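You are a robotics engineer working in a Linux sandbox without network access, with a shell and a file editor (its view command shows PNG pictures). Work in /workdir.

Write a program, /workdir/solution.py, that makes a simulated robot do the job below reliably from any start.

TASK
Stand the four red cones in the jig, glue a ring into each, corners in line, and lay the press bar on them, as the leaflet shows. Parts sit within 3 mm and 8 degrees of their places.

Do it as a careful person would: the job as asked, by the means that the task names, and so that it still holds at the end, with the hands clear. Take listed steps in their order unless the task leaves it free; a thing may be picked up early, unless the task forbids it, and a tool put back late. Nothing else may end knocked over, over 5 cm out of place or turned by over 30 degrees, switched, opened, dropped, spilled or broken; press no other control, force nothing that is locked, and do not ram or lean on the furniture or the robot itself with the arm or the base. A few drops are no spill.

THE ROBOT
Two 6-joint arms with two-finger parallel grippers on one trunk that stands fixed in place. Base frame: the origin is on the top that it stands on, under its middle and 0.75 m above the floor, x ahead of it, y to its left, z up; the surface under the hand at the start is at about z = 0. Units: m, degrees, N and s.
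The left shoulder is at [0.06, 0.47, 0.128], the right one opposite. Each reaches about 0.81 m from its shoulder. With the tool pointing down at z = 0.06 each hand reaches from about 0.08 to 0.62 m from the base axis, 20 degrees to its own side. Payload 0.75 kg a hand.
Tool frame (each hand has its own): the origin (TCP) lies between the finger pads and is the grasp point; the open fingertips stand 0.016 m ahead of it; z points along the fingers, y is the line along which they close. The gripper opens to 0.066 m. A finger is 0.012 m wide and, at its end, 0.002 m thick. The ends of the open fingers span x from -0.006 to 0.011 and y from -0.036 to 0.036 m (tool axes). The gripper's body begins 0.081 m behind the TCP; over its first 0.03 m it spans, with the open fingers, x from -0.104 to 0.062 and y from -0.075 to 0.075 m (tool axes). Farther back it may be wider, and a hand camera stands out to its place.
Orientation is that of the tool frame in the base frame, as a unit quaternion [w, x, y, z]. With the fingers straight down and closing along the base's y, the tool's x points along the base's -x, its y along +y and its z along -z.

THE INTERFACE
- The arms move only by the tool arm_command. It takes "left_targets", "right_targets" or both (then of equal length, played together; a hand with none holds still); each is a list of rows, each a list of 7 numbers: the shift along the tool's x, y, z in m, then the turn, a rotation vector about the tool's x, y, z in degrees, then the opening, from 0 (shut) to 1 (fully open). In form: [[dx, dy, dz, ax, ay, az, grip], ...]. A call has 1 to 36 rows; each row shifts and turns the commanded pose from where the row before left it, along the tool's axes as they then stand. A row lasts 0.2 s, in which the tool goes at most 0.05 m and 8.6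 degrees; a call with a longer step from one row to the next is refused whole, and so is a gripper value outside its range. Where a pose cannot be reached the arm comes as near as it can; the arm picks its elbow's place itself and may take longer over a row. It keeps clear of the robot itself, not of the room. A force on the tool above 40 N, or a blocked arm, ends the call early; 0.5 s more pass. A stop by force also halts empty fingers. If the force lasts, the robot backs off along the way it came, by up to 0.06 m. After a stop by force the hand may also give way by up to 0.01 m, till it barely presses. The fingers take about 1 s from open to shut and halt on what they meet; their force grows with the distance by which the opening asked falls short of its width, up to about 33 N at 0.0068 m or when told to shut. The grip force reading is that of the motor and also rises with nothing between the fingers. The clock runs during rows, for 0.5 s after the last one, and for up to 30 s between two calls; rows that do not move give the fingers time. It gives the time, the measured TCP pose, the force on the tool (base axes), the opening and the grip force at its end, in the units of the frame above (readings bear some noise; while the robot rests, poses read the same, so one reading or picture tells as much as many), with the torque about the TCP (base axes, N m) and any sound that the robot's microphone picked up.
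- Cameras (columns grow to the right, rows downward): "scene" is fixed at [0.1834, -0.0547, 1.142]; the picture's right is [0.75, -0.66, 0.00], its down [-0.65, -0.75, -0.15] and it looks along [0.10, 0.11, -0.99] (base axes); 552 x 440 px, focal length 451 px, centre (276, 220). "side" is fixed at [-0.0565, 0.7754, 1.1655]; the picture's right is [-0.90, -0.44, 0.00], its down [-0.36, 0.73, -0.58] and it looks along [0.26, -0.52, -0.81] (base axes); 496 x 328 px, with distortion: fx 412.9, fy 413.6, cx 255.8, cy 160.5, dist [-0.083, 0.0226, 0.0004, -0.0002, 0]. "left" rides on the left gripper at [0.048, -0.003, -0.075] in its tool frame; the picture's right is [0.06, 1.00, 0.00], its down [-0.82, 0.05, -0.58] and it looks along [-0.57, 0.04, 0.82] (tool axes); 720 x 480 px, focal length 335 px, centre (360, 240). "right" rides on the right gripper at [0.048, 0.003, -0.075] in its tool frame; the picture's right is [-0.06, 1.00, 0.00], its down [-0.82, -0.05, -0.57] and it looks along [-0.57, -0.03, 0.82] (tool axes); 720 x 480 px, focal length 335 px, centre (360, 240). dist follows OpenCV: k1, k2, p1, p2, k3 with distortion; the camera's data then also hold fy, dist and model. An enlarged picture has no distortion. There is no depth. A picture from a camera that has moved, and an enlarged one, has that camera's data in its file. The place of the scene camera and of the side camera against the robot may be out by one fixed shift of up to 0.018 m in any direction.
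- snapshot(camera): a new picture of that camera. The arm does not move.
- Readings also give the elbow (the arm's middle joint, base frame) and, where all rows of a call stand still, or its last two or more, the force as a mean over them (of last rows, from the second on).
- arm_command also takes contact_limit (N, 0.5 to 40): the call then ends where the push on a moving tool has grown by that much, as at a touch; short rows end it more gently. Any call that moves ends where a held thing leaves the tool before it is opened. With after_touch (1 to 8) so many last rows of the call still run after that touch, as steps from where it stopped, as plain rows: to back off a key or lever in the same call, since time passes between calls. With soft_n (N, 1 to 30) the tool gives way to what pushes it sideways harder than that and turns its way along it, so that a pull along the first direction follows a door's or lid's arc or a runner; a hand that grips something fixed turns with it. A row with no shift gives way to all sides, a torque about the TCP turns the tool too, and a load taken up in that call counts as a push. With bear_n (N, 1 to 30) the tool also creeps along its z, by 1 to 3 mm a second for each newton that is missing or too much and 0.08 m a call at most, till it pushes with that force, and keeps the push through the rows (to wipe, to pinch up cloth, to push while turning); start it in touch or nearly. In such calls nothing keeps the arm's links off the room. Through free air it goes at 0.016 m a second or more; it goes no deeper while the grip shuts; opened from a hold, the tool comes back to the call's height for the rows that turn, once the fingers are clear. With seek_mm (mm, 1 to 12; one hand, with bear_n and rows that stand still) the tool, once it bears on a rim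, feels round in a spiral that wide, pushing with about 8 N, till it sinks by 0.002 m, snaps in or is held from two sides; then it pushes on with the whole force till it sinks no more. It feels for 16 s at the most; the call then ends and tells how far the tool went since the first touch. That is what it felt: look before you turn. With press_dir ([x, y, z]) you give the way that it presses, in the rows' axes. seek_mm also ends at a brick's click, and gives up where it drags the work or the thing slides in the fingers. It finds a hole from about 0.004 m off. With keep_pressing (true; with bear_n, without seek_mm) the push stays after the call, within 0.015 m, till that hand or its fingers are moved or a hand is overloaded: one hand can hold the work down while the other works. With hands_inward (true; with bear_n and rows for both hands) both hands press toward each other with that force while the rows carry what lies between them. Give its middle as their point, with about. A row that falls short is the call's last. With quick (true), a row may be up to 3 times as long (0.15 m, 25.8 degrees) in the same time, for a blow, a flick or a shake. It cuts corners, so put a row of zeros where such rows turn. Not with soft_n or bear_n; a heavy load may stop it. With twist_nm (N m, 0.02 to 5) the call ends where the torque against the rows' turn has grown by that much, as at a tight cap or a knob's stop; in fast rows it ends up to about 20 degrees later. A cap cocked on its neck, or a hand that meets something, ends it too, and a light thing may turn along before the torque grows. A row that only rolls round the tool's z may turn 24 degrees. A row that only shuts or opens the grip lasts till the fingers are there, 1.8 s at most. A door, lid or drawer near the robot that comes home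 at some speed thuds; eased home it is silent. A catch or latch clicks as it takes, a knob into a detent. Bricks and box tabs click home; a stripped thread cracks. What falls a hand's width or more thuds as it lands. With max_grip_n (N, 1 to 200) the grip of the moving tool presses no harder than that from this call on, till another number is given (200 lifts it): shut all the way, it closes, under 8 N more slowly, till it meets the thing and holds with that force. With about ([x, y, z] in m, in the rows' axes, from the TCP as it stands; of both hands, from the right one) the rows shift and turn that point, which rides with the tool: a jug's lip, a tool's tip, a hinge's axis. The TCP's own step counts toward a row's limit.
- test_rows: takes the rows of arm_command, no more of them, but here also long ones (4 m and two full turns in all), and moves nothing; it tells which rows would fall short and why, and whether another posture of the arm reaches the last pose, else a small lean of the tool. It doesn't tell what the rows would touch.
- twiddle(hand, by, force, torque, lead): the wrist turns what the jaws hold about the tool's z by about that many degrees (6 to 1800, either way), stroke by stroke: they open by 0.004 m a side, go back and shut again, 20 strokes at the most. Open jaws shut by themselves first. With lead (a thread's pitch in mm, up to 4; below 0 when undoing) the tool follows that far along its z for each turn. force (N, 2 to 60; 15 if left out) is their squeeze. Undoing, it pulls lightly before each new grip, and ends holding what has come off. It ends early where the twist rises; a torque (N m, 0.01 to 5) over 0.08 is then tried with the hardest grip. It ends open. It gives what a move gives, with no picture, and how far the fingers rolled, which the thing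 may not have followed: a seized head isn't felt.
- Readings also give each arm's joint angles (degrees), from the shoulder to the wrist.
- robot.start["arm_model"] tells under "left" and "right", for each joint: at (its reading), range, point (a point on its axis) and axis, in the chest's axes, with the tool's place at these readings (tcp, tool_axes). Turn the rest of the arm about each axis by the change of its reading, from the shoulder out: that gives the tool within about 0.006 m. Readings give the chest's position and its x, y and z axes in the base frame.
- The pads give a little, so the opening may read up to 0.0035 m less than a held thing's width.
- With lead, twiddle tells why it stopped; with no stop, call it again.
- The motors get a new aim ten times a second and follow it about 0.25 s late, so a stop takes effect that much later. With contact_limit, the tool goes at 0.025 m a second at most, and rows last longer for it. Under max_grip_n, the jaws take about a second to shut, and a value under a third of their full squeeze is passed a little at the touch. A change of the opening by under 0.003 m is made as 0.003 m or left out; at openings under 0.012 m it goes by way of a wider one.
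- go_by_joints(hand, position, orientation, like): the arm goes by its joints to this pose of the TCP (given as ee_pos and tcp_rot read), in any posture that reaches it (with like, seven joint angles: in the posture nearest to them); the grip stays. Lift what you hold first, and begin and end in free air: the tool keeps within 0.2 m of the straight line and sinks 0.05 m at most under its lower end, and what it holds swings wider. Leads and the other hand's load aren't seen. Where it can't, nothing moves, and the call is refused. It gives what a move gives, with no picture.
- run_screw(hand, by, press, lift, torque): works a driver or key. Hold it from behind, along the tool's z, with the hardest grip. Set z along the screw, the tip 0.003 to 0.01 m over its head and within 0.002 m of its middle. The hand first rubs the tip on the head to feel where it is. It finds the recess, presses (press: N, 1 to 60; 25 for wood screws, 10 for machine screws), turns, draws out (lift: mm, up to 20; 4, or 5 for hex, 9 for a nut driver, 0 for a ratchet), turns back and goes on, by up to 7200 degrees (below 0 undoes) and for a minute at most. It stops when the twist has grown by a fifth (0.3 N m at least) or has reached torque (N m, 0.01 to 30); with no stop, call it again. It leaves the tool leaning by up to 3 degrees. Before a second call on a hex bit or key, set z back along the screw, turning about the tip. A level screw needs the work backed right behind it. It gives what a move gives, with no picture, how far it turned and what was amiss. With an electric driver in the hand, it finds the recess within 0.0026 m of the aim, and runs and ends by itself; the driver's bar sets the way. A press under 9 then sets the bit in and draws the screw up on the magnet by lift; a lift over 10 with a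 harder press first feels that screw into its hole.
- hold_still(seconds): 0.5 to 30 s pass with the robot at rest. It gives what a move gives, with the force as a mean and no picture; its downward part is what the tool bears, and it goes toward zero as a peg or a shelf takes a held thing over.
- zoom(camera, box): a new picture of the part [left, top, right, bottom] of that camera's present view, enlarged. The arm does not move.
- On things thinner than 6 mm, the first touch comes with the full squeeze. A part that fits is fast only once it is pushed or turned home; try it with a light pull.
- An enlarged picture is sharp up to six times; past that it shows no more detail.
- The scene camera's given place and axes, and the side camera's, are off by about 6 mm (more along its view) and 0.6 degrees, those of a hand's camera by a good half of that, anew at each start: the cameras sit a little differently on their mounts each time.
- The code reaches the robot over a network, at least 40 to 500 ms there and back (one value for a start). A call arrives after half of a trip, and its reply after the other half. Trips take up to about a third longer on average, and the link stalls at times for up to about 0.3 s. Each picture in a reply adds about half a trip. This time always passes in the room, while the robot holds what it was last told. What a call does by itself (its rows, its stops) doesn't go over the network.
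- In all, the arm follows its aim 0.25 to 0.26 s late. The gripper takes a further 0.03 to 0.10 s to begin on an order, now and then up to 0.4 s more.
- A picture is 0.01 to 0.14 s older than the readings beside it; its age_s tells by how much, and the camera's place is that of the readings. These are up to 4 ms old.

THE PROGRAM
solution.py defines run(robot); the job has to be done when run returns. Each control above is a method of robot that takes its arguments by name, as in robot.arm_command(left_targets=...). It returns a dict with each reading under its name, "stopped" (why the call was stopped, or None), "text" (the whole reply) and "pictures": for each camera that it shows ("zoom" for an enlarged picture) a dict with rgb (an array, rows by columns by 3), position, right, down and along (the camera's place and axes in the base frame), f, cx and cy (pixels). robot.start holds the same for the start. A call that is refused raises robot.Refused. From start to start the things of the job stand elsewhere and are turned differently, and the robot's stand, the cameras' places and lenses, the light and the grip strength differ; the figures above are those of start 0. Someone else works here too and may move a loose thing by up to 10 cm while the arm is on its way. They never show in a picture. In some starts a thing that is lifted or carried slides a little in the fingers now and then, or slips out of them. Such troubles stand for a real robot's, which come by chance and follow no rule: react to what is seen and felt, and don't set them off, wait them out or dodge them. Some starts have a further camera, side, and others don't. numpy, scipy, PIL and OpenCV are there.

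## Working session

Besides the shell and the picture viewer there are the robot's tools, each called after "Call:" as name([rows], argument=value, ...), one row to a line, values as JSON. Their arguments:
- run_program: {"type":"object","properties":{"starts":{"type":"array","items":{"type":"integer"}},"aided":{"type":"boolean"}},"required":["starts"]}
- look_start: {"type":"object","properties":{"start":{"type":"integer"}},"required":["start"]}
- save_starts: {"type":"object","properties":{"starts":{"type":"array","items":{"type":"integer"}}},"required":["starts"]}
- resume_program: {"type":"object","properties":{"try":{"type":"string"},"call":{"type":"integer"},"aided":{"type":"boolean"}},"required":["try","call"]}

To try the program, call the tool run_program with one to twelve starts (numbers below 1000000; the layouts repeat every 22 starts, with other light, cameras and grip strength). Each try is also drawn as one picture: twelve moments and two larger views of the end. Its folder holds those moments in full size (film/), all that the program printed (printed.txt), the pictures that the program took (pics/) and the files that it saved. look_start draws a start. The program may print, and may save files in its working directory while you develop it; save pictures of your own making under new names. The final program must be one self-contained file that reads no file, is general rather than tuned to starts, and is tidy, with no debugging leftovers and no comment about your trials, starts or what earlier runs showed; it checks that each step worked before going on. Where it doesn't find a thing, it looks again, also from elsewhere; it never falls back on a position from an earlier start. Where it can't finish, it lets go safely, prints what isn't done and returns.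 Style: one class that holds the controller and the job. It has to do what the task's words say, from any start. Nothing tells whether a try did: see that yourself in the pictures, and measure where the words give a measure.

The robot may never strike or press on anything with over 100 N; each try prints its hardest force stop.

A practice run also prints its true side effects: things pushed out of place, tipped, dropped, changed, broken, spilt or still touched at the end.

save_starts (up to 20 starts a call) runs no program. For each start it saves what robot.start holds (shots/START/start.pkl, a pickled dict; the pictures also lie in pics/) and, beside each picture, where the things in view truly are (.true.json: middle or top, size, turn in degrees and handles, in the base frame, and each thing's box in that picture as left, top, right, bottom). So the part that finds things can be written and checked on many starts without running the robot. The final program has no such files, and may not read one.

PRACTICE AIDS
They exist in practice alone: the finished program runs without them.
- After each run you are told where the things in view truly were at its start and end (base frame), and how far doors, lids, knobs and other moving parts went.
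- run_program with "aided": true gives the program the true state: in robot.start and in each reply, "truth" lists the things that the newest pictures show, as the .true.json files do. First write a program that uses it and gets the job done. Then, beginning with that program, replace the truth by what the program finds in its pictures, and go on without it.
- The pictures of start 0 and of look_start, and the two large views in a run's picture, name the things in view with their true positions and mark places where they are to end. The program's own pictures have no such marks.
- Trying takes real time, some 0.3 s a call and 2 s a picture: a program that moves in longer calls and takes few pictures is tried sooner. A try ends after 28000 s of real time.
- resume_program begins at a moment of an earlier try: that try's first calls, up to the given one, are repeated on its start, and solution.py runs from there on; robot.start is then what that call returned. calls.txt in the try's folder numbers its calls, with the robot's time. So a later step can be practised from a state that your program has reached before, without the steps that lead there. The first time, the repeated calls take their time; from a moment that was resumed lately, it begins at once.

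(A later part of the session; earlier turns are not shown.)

```bash
cd /workdir && cat src/f_core.py
```

```text
# ---------------------------------------------------------------- the controller

JOINT_DOUBT = spread(0.5, 0.6, 0.6, 1.8, 1.6, 3.2)
SLACK = spread(0.5, 0.5, 0.5, 1.8, 1.8, 1.8)
FIT_NOISE = spread(0.2, 0.2, 0.2, 0.3, 0.3, 0.3)
ON_BENCH = spread(0.2, 0.2, 14, 14, 14, 0.3)
IN_HAND = spread(7, 7, 7, 5, 5, 5)
MARGIN = 0.022
STAND_OFF = 0.075
WITHDRAWAL = 0.055
PARKED = np.array([0.0, -22, 82, 0, 112, 0])
LOOKOUTS = [("right", (0.28, -0.3, 0.25), 35), ("left", (0.3, 0.3, 0.25), -35),
            ("right", (0.38, -0.47, 0.22), 0), ("right", (0.2, -0.12, 0.25), 70),
            ("left", (0.3, 0.1, 0.26), -55)]
CONE_SEAT = 0.1165


def cone_grasps():
    """Across two opposite edges, near the centre of mass, from a slant that clears the mouth."""
    grasps = []
    for corner, slant, roll in itertools.product(range(6), (58, 71, 85, 100), (0, 180)):
        edge = -0.0045 if roll == 0 else 0.0135
        frame = pose((0, 0, -0.0325), tool_axes(60 * corner, slant, roll)) @ pose((-edge, 0, -0.004))
        grasps.append((abs(slant - 65) / 2 + roll / 6, frame))
    return grasps


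def bottle_grasps():
    """From the side and as level as may be, best across the flat faces."""
    return [(60 * abs(np.sin(np.radians(2 * yaw))) + 50 * abs(np.sin(np.radians(yaw))) + 4 * (68 - slant),
             pose((0, 0, 0.043), tool_axes(yaw, slant)) @ pose((-0.004, 0, -0.004)))
            for yaw, slant in itertools.product(range(0, 360, 15), (52, 60, 68))]


class Assembly:
    """The robot's belief about the bench, its moves and the job.

    The belief is a Kalman filter over a tree of frames: hands, cameras and things, each placed
    in its parent. A step that goes wrong raises RuntimeError and is tried again after a new look.
    """

    def __init__(self, robot):
        self.robot = robot
        self.nodes, self.arms, self.slots = {}, {}, {}
        self.doubt = np.zeros((0, 0))
        self.random = np.random.default_rng(0)
        pictures = robot.start["pictures"]
        self.white = {camera: white_of(pictures[camera]) for camera in ("scene", *SIDE)}
        self.lenses = {camera: lens_of(pictures[camera]) for camera in self.white}
        self.set_node("scene camera", None, camera_pose(pictures["scene"]),
                      spread(0.7, 0.7, 0.6, 11, 11, 12))
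        for hand in SIDE:
            self.arms[hand] = Record(offsets=np.zeros(6), grip=1.0, load=None)
            self.set_doubt(hand + " joints", JOINT_DOUBT)
            self.set_node(hand, None, np.eye(4), SLACK)
            self.set_node(hand + " camera", hand, CAMERA_MOUNT[hand],
                          spread(0.3, 0.3, 0.3, 2.7, 2.7, 2.7))
        self.take_readings(robot.start)
        for hand in SIDE:
            self.restart_command(hand)

    # ------------------------------------------------------------ belief

    def set_doubt(self, name, doubt):
        if name not in self.slots:
            self.slots[name] = slice(len(self.doubt), len(self.doubt) + 6)
            self.doubt = np.pad(self.doubt, (0, 6))
        slot = self.slots[name]
        self.doubt[slot], self.doubt[:, slot] = 0, 0
        self.doubt[slot, slot] = doubt

    def add_doubt(self, name, doubt):
        self.doubt[self.slots[name], self.slots[name]] += doubt

    def set_node(self, name, parent, local, doubt, wander=IN_HAND):
        """wander is how far the thing may have strayed when it isn't seen where it should be."""
        self.nodes[name] = Record(parent=parent, local=local, wander=wander)
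        self.set_doubt(name, doubt)

    def things(self, sort=None):
        return [name for name in self.nodes if name.split()[0] in ([sort] if sort else KINDS)]

    def joints(self, hand):
        return self.arms[hand].reading + self.arms[hand].offsets

    def place(self, name):
        """A frame's pose in the base frame."""
        if name is None:
            return np.eye(4)
        node = self.nodes[name]
        above = chain(name, self.joints(name))[-1] if name in SIDE else self.place(node.parent)
        return above @ node.local

    def seen_from(self, origin, name):
        return inv(self.place(origin)) @ self.place(name)

    def slopes(self, name, origin=None):
        """Derivative, by the filter's state, of a frame's twist against another frame."""
        slopes = np.zeros((6, len(self.doubt)))
        if name in SIDE:
            back = inv(self.place(name))
            slopes[:, self.slots[name + " joints"]] = np.transpose(
                [adjoint(back @ frame)[:, :3] @ axis
                 for frame, axis in zip(chain(name, self.joints(name)), AXES)])
        elif self.nodes[name].parent:
            slopes = adjoint(inv(self.nodes[name].local)) @ self.slopes(self.nodes[name].parent)
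        slopes[:, self.slots[name]] += np.eye(6)
        if origin:
            slopes -= adjoint(self.seen_from(name, origin)) @ self.slopes(origin)
        return slopes

    def doubt_between(self, origin, name):
        slopes = self.slopes(name, origin)
        return slopes @ self.doubt @ slopes.T + FIT_NOISE

    def hand_over(self, name, parent, doubt, wander=IN_HAND):
        """From now on the thing rides with another frame."""
        change = np.eye(len(self.doubt))
        change[self.slots[name]] = self.slopes(name, parent)
        self.doubt = change @ self.doubt @ change.T
        self.nodes[name] = Record(parent=parent, local=self.seen_from(parent, name), wander=wander)
        self.add_doubt(name, doubt)

    def weigh(self, camera, name, fit):
        """The change of state that a fit calls for, the doubt it removes and how odd it is."""
        noise = FIT_NOISE * (max(0, 0.8 - fit.share) / 0.06) ** 2
        slopes, prior = self.slopes(name, camera), inv(self.doubt_between(camera, name) + noise)
        miss = to_twist(inv(self.seen_from(camera, name)) @ fit.relative)
        left = inv(fit.information + prior)
        twist = left @ (fit.information @ miss + fit.pull)
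        gain = self.doubt @ slopes.T @ prior
        return gain @ twist, gain @ (inv(prior) - left) @ gain.T, twist @ prior @ twist

    def absorb(self, camera, name, fit):
        change, removed, oddness = self.weigh(camera, name, fit)
        if oddness > 22:
            if name != "jig":
                self.add_doubt(name, 4 * self.nodes[name].wander)
            elif self.nodes[camera].parent:
                self.add_doubt(self.nodes[camera].parent, 4 * SLACK)
            change, removed, _ = self.weigh(camera, name, fit)
        self.doubt -= (removed + removed.T) / 2
        for other, node in self.nodes.items():
            node.local = node.local @ from_twist(change[self.slots[other]])
        for hand, arm in self.arms.items():
            arm.offsets = arm.offsets + change[self.slots[hand + " joints"]]

    def fade_slack(self, hand, degrees):
        """What the joint offsets don't explain holds only near the posture where it was seen."""
        kept, slot = np.exp(-degrees / 150), self.slots[hand]
        self.nodes[hand].local = from_twist(kept * to_twist(self.nodes[hand].local))
        self.doubt[slot] *= kept
        self.doubt[:, slot] *= kept
        self.add_doubt(hand, (1 - kept ** 2) * SLACK)

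    # ------------------------------------------------------------ looking

    def view_of(self, camera, picture):
        view = make_view(picture, self.white[camera], self.place(camera + " camera"))
        view.source, view.camera = camera, camera + " camera"
        balls = np.vstack([self.arm_balls(hand) for hand in SIDE if hand != camera])
        view.balls = np.c_[carry(inv(view.frame), balls[:, :3]), balls[:, 3] + 0.004]
        return view

    def snapshot(self, camera):
        return self.view_of(camera, self.robot.snapshot(camera=camera)["pictures"][camera])

    def zoom(self, camera, points):
        """An enlarged picture that shows the points."""
        lens = Record(frame=self.place(camera + " camera"), **self.lenses[camera])
        pixels, size = pixel_of(lens, points), lens.size
        half = np.clip((np.ptp(pixels, axis=0) / size).max() * 1.25, 1 / 4, 1) * size / 2
        middle = np.clip((pixels.min(0) + pixels.max(0)) / 2, half, size - half)
        box = [int(round(edge)) for edge in (*(middle - half), *(middle + half))]
        return self.view_of(camera, self.robot.zoom(camera=camera, box=box)["pictures"]["zoom"])

    def blockers(self, view, name):
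        """What may hide a thing in a view, with its pose relative to the camera."""
        models = [(kind_of(other).parts, self.seen_from(view.camera, other))
                  for other in self.things() if other != name]
        if view.source in SIDE:
            models.append((finger_shadow(self.arms[view.source].width),
                           self.seen_from(view.camera, view.source)))
        return models

    def observe(self, view, name):
        """Corrects the belief by a thing's edges. None if they are out of sight, False if amiss."""
        sort, blockers = kind_of(name), self.blockers(view, name)
        guess, doubt = self.seen_from(view.camera, name), self.doubt_between(view.camera, name)
        if (visible_edges(view, sort.parts, guess, blockers).colours != "any").sum() < sort.least:
            return None
        fit = fit_model(view, sort.parts, guess, 2 * doubt, blockers, sort.usual + 0.13, 6)
        if fit.share < sort.usual + 0.05:
            doubt = 6 * doubt + (name != "jig") * self.nodes[name].wander
            wider = fit_model(view, sort.parts, guess, doubt, blockers, sort.usual + 0.05, 10)
            if wider.share > fit.share + 0.08 and wider.count > fit.count:
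                fit = wider
        if fit.share < 0.72 * sort.usual or fit.count < 0.7 * sort.least:
            return False
        self.absorb(view.camera, name, fit)
        return True

    def look(self, camera, name, *others):
        """Takes a picture in which the thing must show; the others are used if they do."""
        view = self.snapshot(camera)
        for other in others:
            self.observe(view, other)
        if not self.observe(view, name):
            raise RuntimeError(f"the {name} is not where it should be")

    def look_closely(self, camera, point, span, *names):
        """Uses what an enlarged picture round a point shows of the things; gives that picture."""
        view = self.zoom(camera, point + block(*[(-span, span)] * 2, [0]))
        view.seen = [name for name in names if self.observe(view, name)]
        return view

    def match_spot(self, camera, sort, spot):
        """The best fit, in an enlarged picture, of a thing that lies on the bench at a spot."""
        span = 1.2 * norm(carry(sort.rest, sort.balls[:, :3]), axis=1).max()
        view = self.zoom(camera, spot + block((-span, span), (-span, span), [sort.height]))
        blockers, into = self.blockers(view, None), adjoint(inv(sort.rest))
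        doubt = into @ (ON_BENCH + spread(0.6, 0.6, 0, 0, 0, 10)) @ into.T
        fits = []
        for yaw in sort.headings:
            guess = inv(view.frame) @ pose(spot, turn(yaw * Z)) @ sort.rest
            fits.append(fit_model(view, sort.parts, guess, doubt, blockers, tries=0))
            if len(fits) >= 4 and max(fit.share for fit in fits) > sort.usual:
                break
        return max(fits, key=lambda fit: fit.merit * (fit.count >= 20))

    def set_on_bench(self, name, place, looseness):
        """Believes a thing to rest on the bench at about a place, as flat as it can lie."""
        rest = kind_of(name).rest
        level = place @ inv(rest)
        level = pose(level[:3, 3] * [1, 1, 0], turn(heading(level[:, 0]) * Z))
        into = adjoint(inv(rest))
        doubt = spread(0.2, 0.2, looseness, looseness, looseness, 0.3)
        self.set_node(name, None, level @ rest, into @ doubt @ into.T, into @ ON_BENCH @ into.T)

    def is_free(self, spot):
        """Whether no known thing, and no part of the robot, takes up a spot on the bench."""
        ball = np.array([[spot[0], spot[1], 0.012, 0.008]])
        models = [(kind_of(name).parts, self.place(name)) for name in self.things()]
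        return all(gap_to_model(parts, place, ball)[0] > 0 for parts, place in models + self.stands())

    def missing(self, *labels):
        return [name for label in labels for name in names_of(label) if name not in self.nodes]

    def discover(self, view, label):
        """Adds the things of a kind that the view shows and that are still missing."""
        sort, fits = KINDS[label], []
        for spot in colour_spots(view, sort.colour, sort.height, sort.radius):
            wanted = len(self.missing(label))
            if sum(fit.share > sort.usual for fit in fits) >= wanted or len(fits) > wanted + 5:
                break
            top = carry(inv(view.frame), [spot + sort.height * Z])
            if self.is_free(spot) and not behind_balls(view, top)[0]:
                fits.append(self.match_spot(view.source, sort, spot))
        for fit in sorted(fits, key=lambda fit: -fit.share):
            if self.missing(label) and fit.share > 0.8 * sort.usual and fit.count >= 20:
                name, place = self.missing(label)[0], self.place(view.camera) @ fit.relative
                if self.is_free((place @ inv(sort.rest))[:3, 3]):
                    self.set_on_bench(name, place, 100)
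                    self.absorb(view.camera, name, fit)

    def calibrate_camera(self, hand):
        """Finds how the hand's camera sits, from the fingertips that it sees."""
        view = self.snapshot(hand)
        fit = fit_model(view, fingertips(self.arms[hand].width), self.seen_from(view.camera, hand),
                        self.doubt_between(view.camera, hand), good=0.9)
        if fit.share > 0.6:
            self.absorb(view.camera, hand, fit)
        return view

    # ------------------------------------------------------------ keeping clear

    def arm_balls(self, hand, joints=None):
        frames = chain(hand, self.joints(hand) if joints is None else joints)
        return np.concatenate([placed_balls(frames[1], UPPER_ARM), placed_balls(frames[3], FOREARM),
                               placed_balls(frames[6], GRIPPER),
                               placed_balls(frames[6], finger_balls(self.arms[hand].width))], -2)

    def stands(self):
        return [(STAND, np.eye(4))] + [(BASE, pose(SHOULDER[hand] * [1, 1, 0])) for hand in SIDE]

    def gaps(self, hand, path, touched=(), load=None):
        """For each posture and obstacle, the least distance from the arm and its load to it.

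        Fingers and load may come near the touched things. load is a thing and its pose in the hand.
        """
        path = np.atleast_2d(path)
        balls = self.arm_balls(hand, path)
        upper, body = len(UPPER_ARM), len(UPPER_ARM) + len(FOREARM) + len(GRIPPER)
        if load:
            carried = placed_balls(chain(hand, path)[-1] @ load[1], kind_of(load[0]).balls)
            balls = np.concatenate([balls, carried], 1)
        checks = [(parts, place, balls[:, upper:]) for parts, place in self.stands()]
        checks += [(FLOOR, np.eye(4), balls[:, :body if "bench" in touched else None])]
        if "jig" in self.nodes:
            bench = pose(self.place("jig")[:3, 3])
            checks += [(WALLS, bench, balls), (LEAFLET, bench, balls[:, :body])]
        for name in self.things():
            if name != self.arms[hand].load and not (load and name == load[0]):
                checks.append((kind_of(name).parts, self.place(name),
                               balls[:, :body if name in touched else None]))
        other = self.arm_balls(other_hand(hand))
        apart = norm(balls[:, :body, None, :3] - other[:, :3], axis=-1)
        apart = (apart - balls[:, :body, None, 3] - other[:, 3]).min((1, 2)) - 0.02
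        return np.stack([gap_to_model(*check).min(1) for check in checks] + [apart], 1)

    def posture(self, hand, tool):
        """The joint angles that bring the tool to a pose; None if the arm can't take them."""
        joints = solve_arm(hand, tool @ inv(self.nodes[hand].local))
        return None if joints is None or leeway(joints) < 0 else joints

    def strain(self, hand, tools, touched=(), load=None):
        """A cost of passing through these tool poses: high near joint limits and obstacles."""
        path = [self.posture(hand, tool) for tool in tools]
        if any(joints is None for joints in path) or abs(np.diff(path, axis=0)).max(initial=0) > 45:
            return np.inf
        gaps, room = self.gaps(hand, path, touched, load).min(0), leeway(np.array(path))
        if gaps.min() < 0 or room < 3:
            return np.inf
        return 150 * (ramp(-gaps, -0.025, 0) ** 2).sum() + 150 * ramp(-room, -20, 0) ** 2

    def load_of(self, hand):
        name = self.arms[hand].load
        return name and (name, self.nodes[name].local)

    def route(self, hand, goal):
        """A path of joint angles to the goal that keeps clear of everything.

        The straight way and ways over the top are tried first; the best is then bent at random.
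        """
        start, load = self.joints(hand), self.load_of(hand)
        ends = self.gaps(hand, [start, goal], load=load)

        def rated(stops):
            path = np.vstack([np.linspace(a, b, 2 + int(abs(b - a).max() / 2))
                              for a, b in zip((start, *stops), (*stops, goal))])
            gone = np.r_[0, np.cumsum(abs(np.diff(path, axis=0)).max(1))][:, None]
            wanted = np.minimum(ends[0] + (gone - 3) / 1200, ends[1] + (gone[-1] - gone - 3) / 1200)
            gaps = self.gaps(hand, path, load=load)
            lack = (wanted.clip(max=MARGIN) - gaps).clip(min=0) * 1000
            touches = (gaps < np.minimum(0.004, ends.min(0) - 0.002)).any()
            return Record(stops=stops, path=path, touches=touches, clear=lack.max() < 2,
                          cost=(lack ** 2 * (1 + 9 * ramp(-gaps, -0.012, 0))).sum()
                          + 500 * touches + gone[-1, 0] / 2)

        def lifted(end, height):
            joints = self.posture(hand, raised(chain(hand, end)[-1], height))
            return end if joints is None else joints

        best = rated(np.linspace(start, goal, 6)[1:-1])
        for heights in itertools.product((0, 0.05, 0.11, 0.17), repeat=2):
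            if not best.clear:
                option = rated(np.linspace(*map(lifted, (start, goal), heights), 4))
                best = min(best, option, key=lambda way: way.cost)
        for trial in range(900):
            if best.clear and not best.touches or trial >= 300 and not best.touches:
                return best.path
            moved = self.random.random((4, 1)) < 0.4
            bend = moved * self.random.standard_normal(6) * self.random.choice((2, 5, 12))
            option = rated(np.clip(best.stops + bend, LOWEST, HIGHEST))
            best = min(best, option, key=lambda way: way.cost)
        raise RuntimeError(f"the {hand} arm finds no free way")

    # ------------------------------------------------------------ moving

    def take_readings(self, reply):
        for hand, arm in self.arms.items():
            w, x, y, z = reply[hand + "_tcp_rot"]
            arm.tool = pose(reply[hand + "_ee_pos"], Rotation.from_quat([x, y, z, w]).as_matrix())
            arm.width = reply[hand + "_gripper_width"]
            arm.reading = np.delete(reply[hand + "_joint angles"], 2) * joint_signs(hand)
            finer = solve_arm(hand, arm.tool)
            if finer is not None and abs(finer - arm.reading).max() < 0.6:
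                arm.reading = finer

    def restart_command(self, hand):
        """At the start and after a stop, the commanded pose is the measured one."""
        arm = self.arms[hand]
        arm.command, arm.commanded_tool, arm.lean = arm.reading, arm.tool, np.zeros(6)

    def send(self, hand, rows, **options):
        before = self.arms[hand].reading
        reply = self.robot.arm_command(**{hand + "_targets": rows}, **options)
        self.take_readings(reply)
        self.fade_slack(hand, abs(self.arms[hand].reading - before).sum())
        if reply["stopped"]:
            self.restart_command(hand)
            raise RuntimeError(f"the {hand} arm was stopped: {reply['stopped']}")

    def play(self, hand, path, speed=1.0):
        """Runs the arm along a path of joint angles.

        Each joint's command leads by the play that friction leaves it, on the side to which it
        last moved, and by the sag that the joint shows now.
        """
        arm = self.arms[hand]
        aim = self.joints(hand)
        sag = arm.command - aim - PLAY * arm.lean
        rows = []
        for joints in paced(hand, path, speed):
            moves = abs(joints - aim) > 0.07
            arm.lean = np.where(moves, np.sign(joints - aim), arm.lean)
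            aim = np.where(moves, joints, aim)
            arm.command = aim + sag + PLAY * arm.lean
            goal = chain(hand, arm.command)[-1]
            whole = inv(arm.commanded_tool) @ goal
            pieces = 1 + int(max(norm(whole[:3, 3]) / 0.049, norm(rotvec(whole)) / 8.5))
            for tool in between(arm.commanded_tool, goal, pieces):
                step = inv(arm.commanded_tool) @ tool
                rows.append([*map(float, step[:3, 3]), *map(float, rotvec(step)), arm.grip])
                arm.commanded_tool = tool
        for first in range(0, len(rows), 36):
            self.send(hand, rows[first:first + 36])

    def travel(self, hand, tool, speed=1.0):
        """Goes to a tool pose by a free way."""
        goal = self.posture(hand, tool)
        if goal is None:
            raise RuntimeError(f"the {hand} arm can't reach there")
        self.play(hand, self.route(hand, goal), speed)

    def glide(self, hand, *tools, speed=0.5):
        """Goes through tool poses in straight lines."""
        path, last = [self.joints(hand)], self.place(hand)
        for tool in tools:
            count = 1 + int(max(norm(tool[:3, 3] - last[:3, 3]) / 0.01, norm(rotvec(inv(last) @ tool)) / 3))
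            path += [solve_arm(hand, step @ inv(self.nodes[hand].local))
                     for step in between(last, tool, count)]
            last = tool
        if any(joints is None or leeway(joints) < -3 for joints in path[1:]):
            raise RuntimeError(f"the {hand} arm can't reach there")
        self.play(hand, np.array(path), speed)

    def settle(self, hand, tool, within=1.0, speed=0.5):
        """Glides to a tool pose and corrects till it is within so many mm; gives the miss."""
        for _ in range(5):
            self.glide(hand, tool, speed=speed)
            twist = to_twist(inv(tool) @ self.place(hand))
            miss = norm(twist[3:]) + 0.7 * norm(twist[:3])
            if miss < within:
                break
        return miss

    def set_grip(self, hand, opening, **options):
        self.arms[hand].grip = float(np.clip(opening / FULL_OPENING, 0, 1))
        self.send(hand, [[0, 0, 0, 0, 0, 0, self.arms[hand].grip]] * 2, **options)
```

```bash
cd /workdir && cat src/g_job.py dev/harness.py dev/x2.py dev/x3.py dev/ed.py
```

```text
    # ------------------------------------------------------------ finding and handling things

    def park(self, hand):
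        if abs(self.joints(hand) - PARKED).max() > 5:
            self.play(hand, self.route(hand, PARKED))

    def review(self, view):
        """Forgets the loose things that have gone from their places and looks for all missing."""
        for name in self.things():
            if self.nodes[name].parent is None and name != "jig" and view.source == "scene":
                near = self.zoom("scene", carry(self.place(name), kind_of(name).balls[:, :3]))
                if self.observe(near, name) is False:
                    del self.nodes[name]
            elif name == "jig":
                self.observe(view, name)
        for label in KINDS:
            self.discover(view, label)

    def survey(self, *labels):
        """Looks with the scene camera, then from above with the hands', till all these are found."""
        for hand in SIDE:
            self.park(hand)
        self.review(self.snapshot("scene"))
        for hand, spot, yaw in LOOKOUTS:
            if not self.missing(*labels):
                return
            self.travel(hand, pose(spot, tool_axes(yaw, -15)))
            self.review(self.snapshot(hand))
            self.review(self.snapshot("scene"))
            self.park(hand)
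        if self.missing(*labels):
            raise RuntimeError("found no " + ", ".join(self.missing(*labels)))

    def calibrate_arm(self, hand):
        """Finds how the arm's readings are out, from the bench as its camera sees it."""
        side = SIDE[hand]
        for spot, yaw, pitch in (((-0.03, 0.22, 0.24), -70, -5), ((0, 0.3, 0.2), 10, -25)):
            spot = self.place("jig")[:3, 3] + np.multiply(spot, [1, side, 1])
            self.travel(hand, pose(spot, tool_axes(yaw * side, pitch)))
            view = self.snapshot(hand)
            for name in self.things():
                self.observe(view, name)

    def watch(self, hand, target, slants):
        """Takes the hand to where its camera has a free view of a point, looking down at a slant."""
        sight = turn(-16 * Y) @ Z
        views = []
        for yaw, slant, roll, distance in itertools.product(range(0, 360, 20), slants, (0, 180), (0.15, 0.2)):
            axes = tool_axes(yaw, slant + (16 if roll else -16), roll)
            eye = target - distance * axes @ sight
            tool = pose(eye - axes @ CAMERA_MOUNT[hand][:3, 3], axes)
            cost = self.strain(hand, [tool])
            if cost < np.inf:
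                ray = np.c_[np.linspace(eye, target - 0.025 * axes @ sight, 40), np.zeros(40)]
                other = self.arm_balls(other_hand(hand))
                gaps = [(norm(ray[:, None, :3] - other[:, :3], axis=2) - other[:, 3]).min()]
                gaps += [gap_to_model(kind_of(name).parts, self.place(name), ray).min()
                         for name in self.things()]
                cost += 400 * ramp(-min(gaps), -0.008, 0) + 600 * distance
                views.append((cost + 0.15 * abs(self.posture(hand, tool) - self.joints(hand)).sum(), tool))
        if not views:
            raise RuntimeError(f"the {hand} hand finds no place to look from")
        self.travel(hand, min(views, key=lambda view: view[0])[1])

    def best_goal(self, hand, name, grasp, goals, hover, touched):
        """The easiest of the poses in which a thing, held so, may be put down, and its cost."""
        costs = []
        for goal in goals:
            tools = [raised(goal, height) @ grasp for height in (hover, hover / 2, 0.002)]
            cost = self.strain(hand, tools, touched, (name, inv(grasp)))
            if cost < np.inf:
                cost += self.way_back(hand, tools[-1], touched)[0]
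                cost += 0.15 * abs(self.posture(hand, tools[0]) - PARKED).sum()
            costs.append(cost)
        return int(np.argmin(costs)), min(costs)

    def best_grasp(self, hand, name, grasps, onward):
        """The easiest of the grasps, each a cost and a tool pose; onward adds what follows."""
        options = []
        for cost, grasp in grasps:
            tool = self.place(name) @ grasp
            if tool[2, 2] < -0.2:
                tools = [tool @ pose(-STAND_OFF * Z), tool, raised(tool, 0.03)]
                cost += self.strain(hand, tools, (name, "bench"))
                if cost < np.inf:
                    cost += 0.15 * abs(self.posture(hand, tool) - PARKED).sum()
                    options.append((cost + onward(grasp), grasp))
        cost, grasp = min(options, key=lambda option: option[0], default=(np.inf, None))
        if cost == np.inf:
            raise RuntimeError(f"the {hand} hand has no way to take the {name}")
        return grasp

    def pick(self, hand, name, grasps, onward, widths, force):
        """Grips a thing, looking at it all the way in, and lifts it."""
        for _ in range(4):
            grasp, planned = self.best_grasp(hand, name, grasps, onward), self.place(name)
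            self.travel(hand, planned @ grasp @ pose(-STAND_OFF * Z))
            self.look(hand, name, "jig")
            if norm(to_twist(inv(planned) @ self.place(name))) < 25:
                break
        self.settle(hand, self.place(name) @ grasp @ pose(-0.032 * Z), 2.5)
        self.look(hand, name)
        for _ in range(3):
            self.settle(hand, self.place(name) @ grasp, 1.5)
            self.look(hand, name)
            if norm((inv(grasp) @ self.seen_from(name, hand))[:3, 3]) < 0.002:
                break
        self.set_grip(hand, 0, max_grip_n=force)
        if not widths[0] < self.arms[hand].width < widths[1]:
            raise RuntimeError(f"the fingers missed the {name}")
        self.hand_over(name, hand, spread(2, 2, 2, 1.5, 1.5, 1.5))
        self.arms[hand].load = name
        self.glide(hand, raised(self.place(hand), 0.03))
        self.look(hand, name)

    def tool_for(self, hand, place):
        """The tool pose that brings the hand's load to a place."""
        return place @ inv(self.nodes[self.arms[hand].load].local)

    def let_go(self, hand, support, opening=FULL_OPENING):
        name, self.arms[hand].load = self.arms[hand].load, None
        self.hand_over(name, support, spread(3, 3, 3, 2, 2, 2))
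        self.set_grip(hand, opening)

    def way_back(self, hand, tool, touched):
        """The cost of the easiest way for the open hand to draw back, and that way."""
        ways = []
        for swing in (0, 15, -15, 30, -30):
            swung = pose(tool[:3, 3], turn(swing * Z) @ tool[:3, :3])
            way = between(tool, swung @ pose(-WITHDRAWAL * Z), 3)
            ways.append((self.strain(hand, way, touched) + abs(swing), way))
        return min(ways, key=lambda way: way[0])

    def withdraw(self, hand, *touched):
        self.glide(hand, *self.way_back(hand, self.place(hand), touched)[1])

    def confirm(self, name, seat, distance, degrees):
        """Checks that a thing is seen in its seat on the jig, and believes it there from now on."""
        miss = inv(seat) @ self.seen_from("jig", name)
        if norm(miss[:3, 3]) > distance or norm(rotvec(miss)) > degrees:
            raise RuntimeError(f"the {name} doesn't sit right")
        self.set_node(name, "jig", seat, spread(0.3, 0.3, 0.5, 0.4, 0.4, 0.4))

    # ------------------------------------------------------------ the cones

    def stand_cone(self, socket):
        seats = [pose((0, SOCKET_Y[socket], CONE_SEAT), turn(60 * k * Z)) for k in range(6)]
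        loose = [name for name in self.things("cone") if self.nodes[name].parent is None]
        name = max(loose, key=lambda cone: self.place(cone)[0, 3] + 0.2 * self.place(cone)[1, 3])

        def onward(grasp):
            goals = [self.place("jig") @ seat for seat in seats]
            return self.best_goal("left", name, grasp, goals, 0.075, ["jig"])

        self.pick("left", name, cone_grasps(), lambda grasp: onward(grasp)[1], (0.045, 0.063), 15)
        seat = seats[onward(inv(self.nodes[name].local))[0]]

        def above(height):
            return self.tool_for("left", raised(self.place("jig") @ seat, height))

        self.travel("left", above(0.075), 0.7)
        self.look("left", name, "jig")
        self.settle("left", above(0.03), 3)
        self.look("left", name, "jig")
        self.settle("left", above(0.005), 2.5)
        self.let_go("left", "jig")
        self.withdraw("left", name, "jig")
        self.look("left", name, "jig")
        self.confirm(name, seat, 0.005, 8)

    def work(self):
        self.take_readings(self.robot.hold_still(seconds=0.5))
        for hand in SIDE:
            self.calibrate_camera(hand)
        self.survey(*KINDS)
        for hand in ("right", "left"):
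            self.calibrate_arm(hand)
            self.park(hand)
        for socket in range(4):
            self.stand_cone(socket)


def run(robot):
    Assembly(robot).work()
# ================= development harness (not part of the final program)
import time, pickle, traceback, copy, os
np.set_printoptions(precision=2, suppress=True, linewidth=200)
LOG = open('log.txt', 'w')
def P(*a):
    print(*a, file=LOG, flush=True)
def overlay(view, items, blockers=()):
    im = np.clip(255 * (view.rgb[..., ::-1] * 0.8) ** 0.8, 0, 255).astype(np.uint8).copy()
    for parts, rel, bl, col in items:
        e = visible_edges(view, parts, rel, bl, 3)
        for u in project(view, carry(rel, e.points)): cv2.circle(im, (int(u[0]), int(u[1])), 0, col, -1)
    return im
class Counting:
    def __init__(s, robot):
        s.robot = robot; s.start = robot.start; s.Refused = robot.Refused; s.n = 0; s.t = robot.start.get('time_s', 0); s.truth = robot.start.get('truth'); s.last = robot.start
    def __getattr__(s, k):
        f = getattr(s.robot, k)
        def g(**kw):
            r = f(**kw); s.n += 1; s.t = r.get('time_s', s.t); s.last = r
            if r.get('truth'): s.truth = r['truth']
            if r.get('stopped'): P('   STOP', r['stopped'], '|', r['text'][:600].replace('\n', ' / '))
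            elif k == 'arm_command':
                extra = [l for l in r['text'].split('\n') if not any(w in l.split(':')[0] for w in ('left_', 'right_', 'chest', 'time_s'))]
                if extra and extra != getattr(Counting, 'seen', None): Counting.seen = extra; P('   TEXT', extra)
            return r
        return g
CEN = {'cone': (0, 0, -.0495), 'ring': (0, 0, .008), 'bottle': (0, 0, .054), 'bar': (0, 0, .024)}
class Dev(Assembly):
    def __init__(s, robot):
        s.robot = robot
        if 'scene' in robot.start.get('pictures', {}) and robot.start.get('time_s', 1) < .5: super().__init__(robot)
    def tag(s): return f'[{s.robot.n} {s.robot.t:.0f}s]'
    def absorb(s, camera, name, fit):
        before = s.seen_from(camera, name); odd = s.weigh(camera, name, fit)[2]
        super().absorb(camera, name, fit)
        msg = ''
        k = name.split()[0]
        if s.robot.truth and k in CEN:
            c = carry(s.place(name), CEN[k]); T = [t for t in s.robot.truth if k in t['name']]
            if T:
                b = min(T, key=lambda t: norm(c - t['centre'])); msg = f"truth err {(c - b['centre']) * 1e3} yaw {b['yaw']} tilt {b['tilt']}"
        P(s.tag(), ' fit', camera[:5], name, f'sh {fit.share:.2f} n {fit.count} odd {odd:.0f} d', to_twist(inv(before) @ s.seen_from(camera, name)).round(1), 'local', to_twist(s.nodes[name].local).round(1) if s.nodes[name].parent else '', msg)
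    def observe(s, view, name):
        r = super().observe(view, name)
        if r is False: P(s.tag(), ' MISS', view.camera, name)
        view.drawn = getattr(view, 'drawn', []) + [(kind_of(name).parts, s.seen_from(view.camera, name), s.blockers(view, name), (0, 255, 0) if r else (0, 0, 255))]
        cv2.imwrite(f'o{view.n:03d}_{view.source}.jpg', overlay(view, view.drawn))
        return r
    def view_of(s, camera, picture):
        v = super().view_of(camera, picture); v.n = s.robot.n
        if camera in SIDE: P(s.tag(), ' creep', to_twist(inv(s.arms[camera].tool) @ camera_pose(picture) @ inv(CAMERA_MOUNT[camera])))
        return v
    def match_spot(s, camera, sort, spot):
        f = super().match_spot(camera, sort, spot); P(s.tag(), ' spot', sort.colour, spot[:2] * 1e3, f'{f.share:.2f} {f.count}'); return f
    def play(s, hand, path, speed=1.0):
        a = s.arms[hand]; lean = a.lean.copy(); q0 = s.joints(hand)
        super().play(hand, path, speed)
        e = s.joints(hand) - path[-1]; T = chain(hand, path[-1])[-1]
        P(s.tag(), hand[0], 'q', s.joints(hand).round(0), 'dq', (path[-1] - q0).round(1), 'e', e.round(2), 'flip', ((a.lean - lean) / 2).astype(int), 'mm', ((chain(hand, s.joints(hand))[-1] - T)[:3, 3] * 1e3).round(1), f'w {a.width * 1e3:.1f}')
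    def set_grip(s, hand, opening, **kw):
        super().set_grip(hand, opening, **kw); P(s.tag(), 'grip', hand, opening, kw, s.arms[hand].width, s.robot.last[hand + '_finger_force'])
    def route(s, hand, goal):
        t = time.process_time(); p = super().route(hand, goal)
        P(s.tag(), ' route', len(p), f'gap {s.gaps(hand, p, load=s.load_of(hand)).min() * 1e3:.0f} cpu {time.process_time() - t:.1f}'); return p
    def checkpoint(s, label):
        pickle.dump({k: v for k, v in s.__dict__.items() if k != 'robot'}, open(f'cp_{label}.pkl', 'wb')); P(s.tag(), 'CHECKPOINT', label, 'call', s.robot.n)
        P('   offsets', {h: a.offsets for h, a in s.arms.items()})
    def restore(s, path):
        s.__dict__.update(pickle.load(open(path, 'rb')))
        st = path.split('_start')[1].split('/')[0]
        s.robot.start = {**s.robot.start, 'pictures': {c: {**__import__('json').load(open(f'{os.path.dirname(path)}/pics/000_{c}.json')), 'rgb': cv2.imread(f'{os.path.dirname(path)}/pics/000_{c}.png')} for c in ('scene', 'left', 'right')}} if not hasattr(s, 'lenses') else s.robot.start
        if not hasattr(s, 'lenses'): s.lenses = {c: lens_of(p) for c, p in s.robot.start['pictures'].items()}
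        if 'left_ee_pos' in s.robot.start: s.take_readings(s.robot.start)
for _n in [n for n in ('survey', 'pick', 'stand_cone', 'glue_cone', 'glue_all', 'seat_ring', 'lay_bar', 'recover', 'take_bottle', 'return_bottle') if hasattr(Assembly, n)]:
    def _wrap(_n=_n):
        def f(s, *a, **k):
            P(s.tag(), '==', _n, [x for x in a if isinstance(x, (str, int))])
            try: r = getattr(Assembly, _n)(s, *a, **k)
            except RuntimeError as e: P(s.tag(), '!! TROUBLE in', _n, e); raise
            if _n != 'pick': s.checkpoint(f'{s.robot.n:03d}_{_n}')
            return r
        setattr(Dev, _n, f)
    _wrap()
def run(robot):
    job = Dev(Counting(robot))
    try: main(job)
    except Exception: P(traceback.format_exc()); print(traceback.format_exc()[-400:])
    P(job.tag(), 'END cpu', time.process_time())
def main(job): job.work()
def dab_goal(job, cone, tilts):
    grasp = inv(job.nodes['bottle'].local); best = (np.inf,)
    for tilt, az, sp in itertools.product(tilts, range(0, 360, 30), range(-60, 61, 20)):
        R = tool_axes(az, tilt, sp); tip = job.place(cone)[:3, 3] + turn(az * Z) @ [.029, 0, -.004]
        B = pose(tip, R) @ pose(-.108 * Z)
        c = job.strain('right', [raised(B, h) @ grasp for h in (.03, 0)], (cone,), ('bottle', inv(grasp)))
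        if c < np.inf:
            c += .15 * abs(job.posture('right', B @ grasp) - PARKED).sum() + (20 if az % 60 else 0)
            if c < best[0]: best = (c, tilt, az, sp)
    P('dab', best); return best[1:]
def tipz(job, cone):
    return carry(inv(pose(job.place(cone)[:3, 3])) @ job.place('bottle'), [0, 0, .108]) * 1e3
def main(job):
    job.restore('/workdir/runs/013_start4/cp_cones.pkl')
    job.pick('right', 'bottle', bottle_grasps(), lambda g: 0, (.015, .04), 8)
    job.checkpoint('bottle')
    cone = 'cone 2'
    tilt, az, sp = dab_goal(job, cone, (35,))
    def at(h):
        return job.tool_for('right', pose(job.place(cone)[:3, 3] + turn(az * Z) @ [.029, 0, -.004 + h], tool_axes(az, tilt, sp)) @ pose(-.108 * Z))
    job.travel('right', at(.03), .7)
    job.look('right', 'bottle', 'jig', cone)
    job.travel('left', pose(job.place(cone)[:3, 3] + [0.03, .07, .06], tool_axes(-115, 0)))
    job.look('left', cone, 'jig', 'bottle')
    job.checkpoint('hover')
    def pic():
        tip = carry(job.place('bottle'), [0, 0, .108])
        for cam in ('left', 'right'):
            v = job.zoom(cam, tip + block((-.01, .01), (-.01, .01), (-.01, .0)))
            cv2.imwrite(f'z{job.robot.n:03d}_{cam}.jpg', np.clip(v.rgb[..., ::-1] * 255, 0, 255))
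    for h in (.012, .004, 0, -.003, -.006, .015):
        job.settle('right', at(h), 1.5 if h > 0 else 10)
        job.look('right', 'bottle', 'jig', cone)
        P('TIP', h, tipz(job, cone), job.robot.robot.hold_still(seconds=.5)['right_wrist_force']); job.robot.n += 1
        pic()
exec(open('/workdir/dev/x2.py').read().split('def main')[0])
def main(job):
    job.restore('/workdir/runs/015_start4/cp_bottle.pkl')
    cone = 'cone 2'
    tilt, az, sp = 35, 180, 0
    def at(h, face, u):
        return job.tool_for('right', pose(job.place(cone)[:3, 3] + turn(face * Z) @ [u, 0, h], tool_axes(az, tilt, sp)) @ inv(NOZZLE))
    job.travel('right', at(.03, 0, 0), .7)
    job.look('right', 'bottle', 'jig', cone)
    job.watch('left', job.place(cone)[:3, 3] + [-.01, 0, .005], (60, 70))
    job.look('left', cone, 'jig', 'bottle')
    def see():
        job.look('right', 'bottle')
        for cam in ('left', 'right'):
            v = job.look_closely(cam, job.place(cone)[:3, 3] + [0, 0, .005], .036, cone, 'bottle')
        P('TIP', job.robot.n, tipz(job, cone))
    see()
    job.checkpoint('hover')
    for face, u in ((180, .027), (240, .027)):
        for h in (.016, .010, .007, .004, .001, -.002, .016):
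            job.settle('right', at(h, face, u), 3 if h > .012 else 10)
            see()
def sub(f,a,b,n=1):
    f=f if '/' in f else [x for x in __import__('glob').glob('/workdir/src/*.py') if x.split('/')[-1][0]==f][0]
    s=open(f).read(); assert s.count(a)>=1,(f,a); open(f,'w').write(s.replace(a,b) if n==0 else s.replace(a,b,n))
def cut(f,a,b,new):
    """replace from the start of a up to (not including) b"""
    f=f if '/' in f else [x for x in __import__('glob').glob('/workdir/src/*.py') if x.split('/')[-1][0]==f][0]
    s=open(f).read(); i=s.index(a); j=s.index(b,i+len(a)) if b else len(s); open(f,'w').write(s[:i]+new+s[j:])
```

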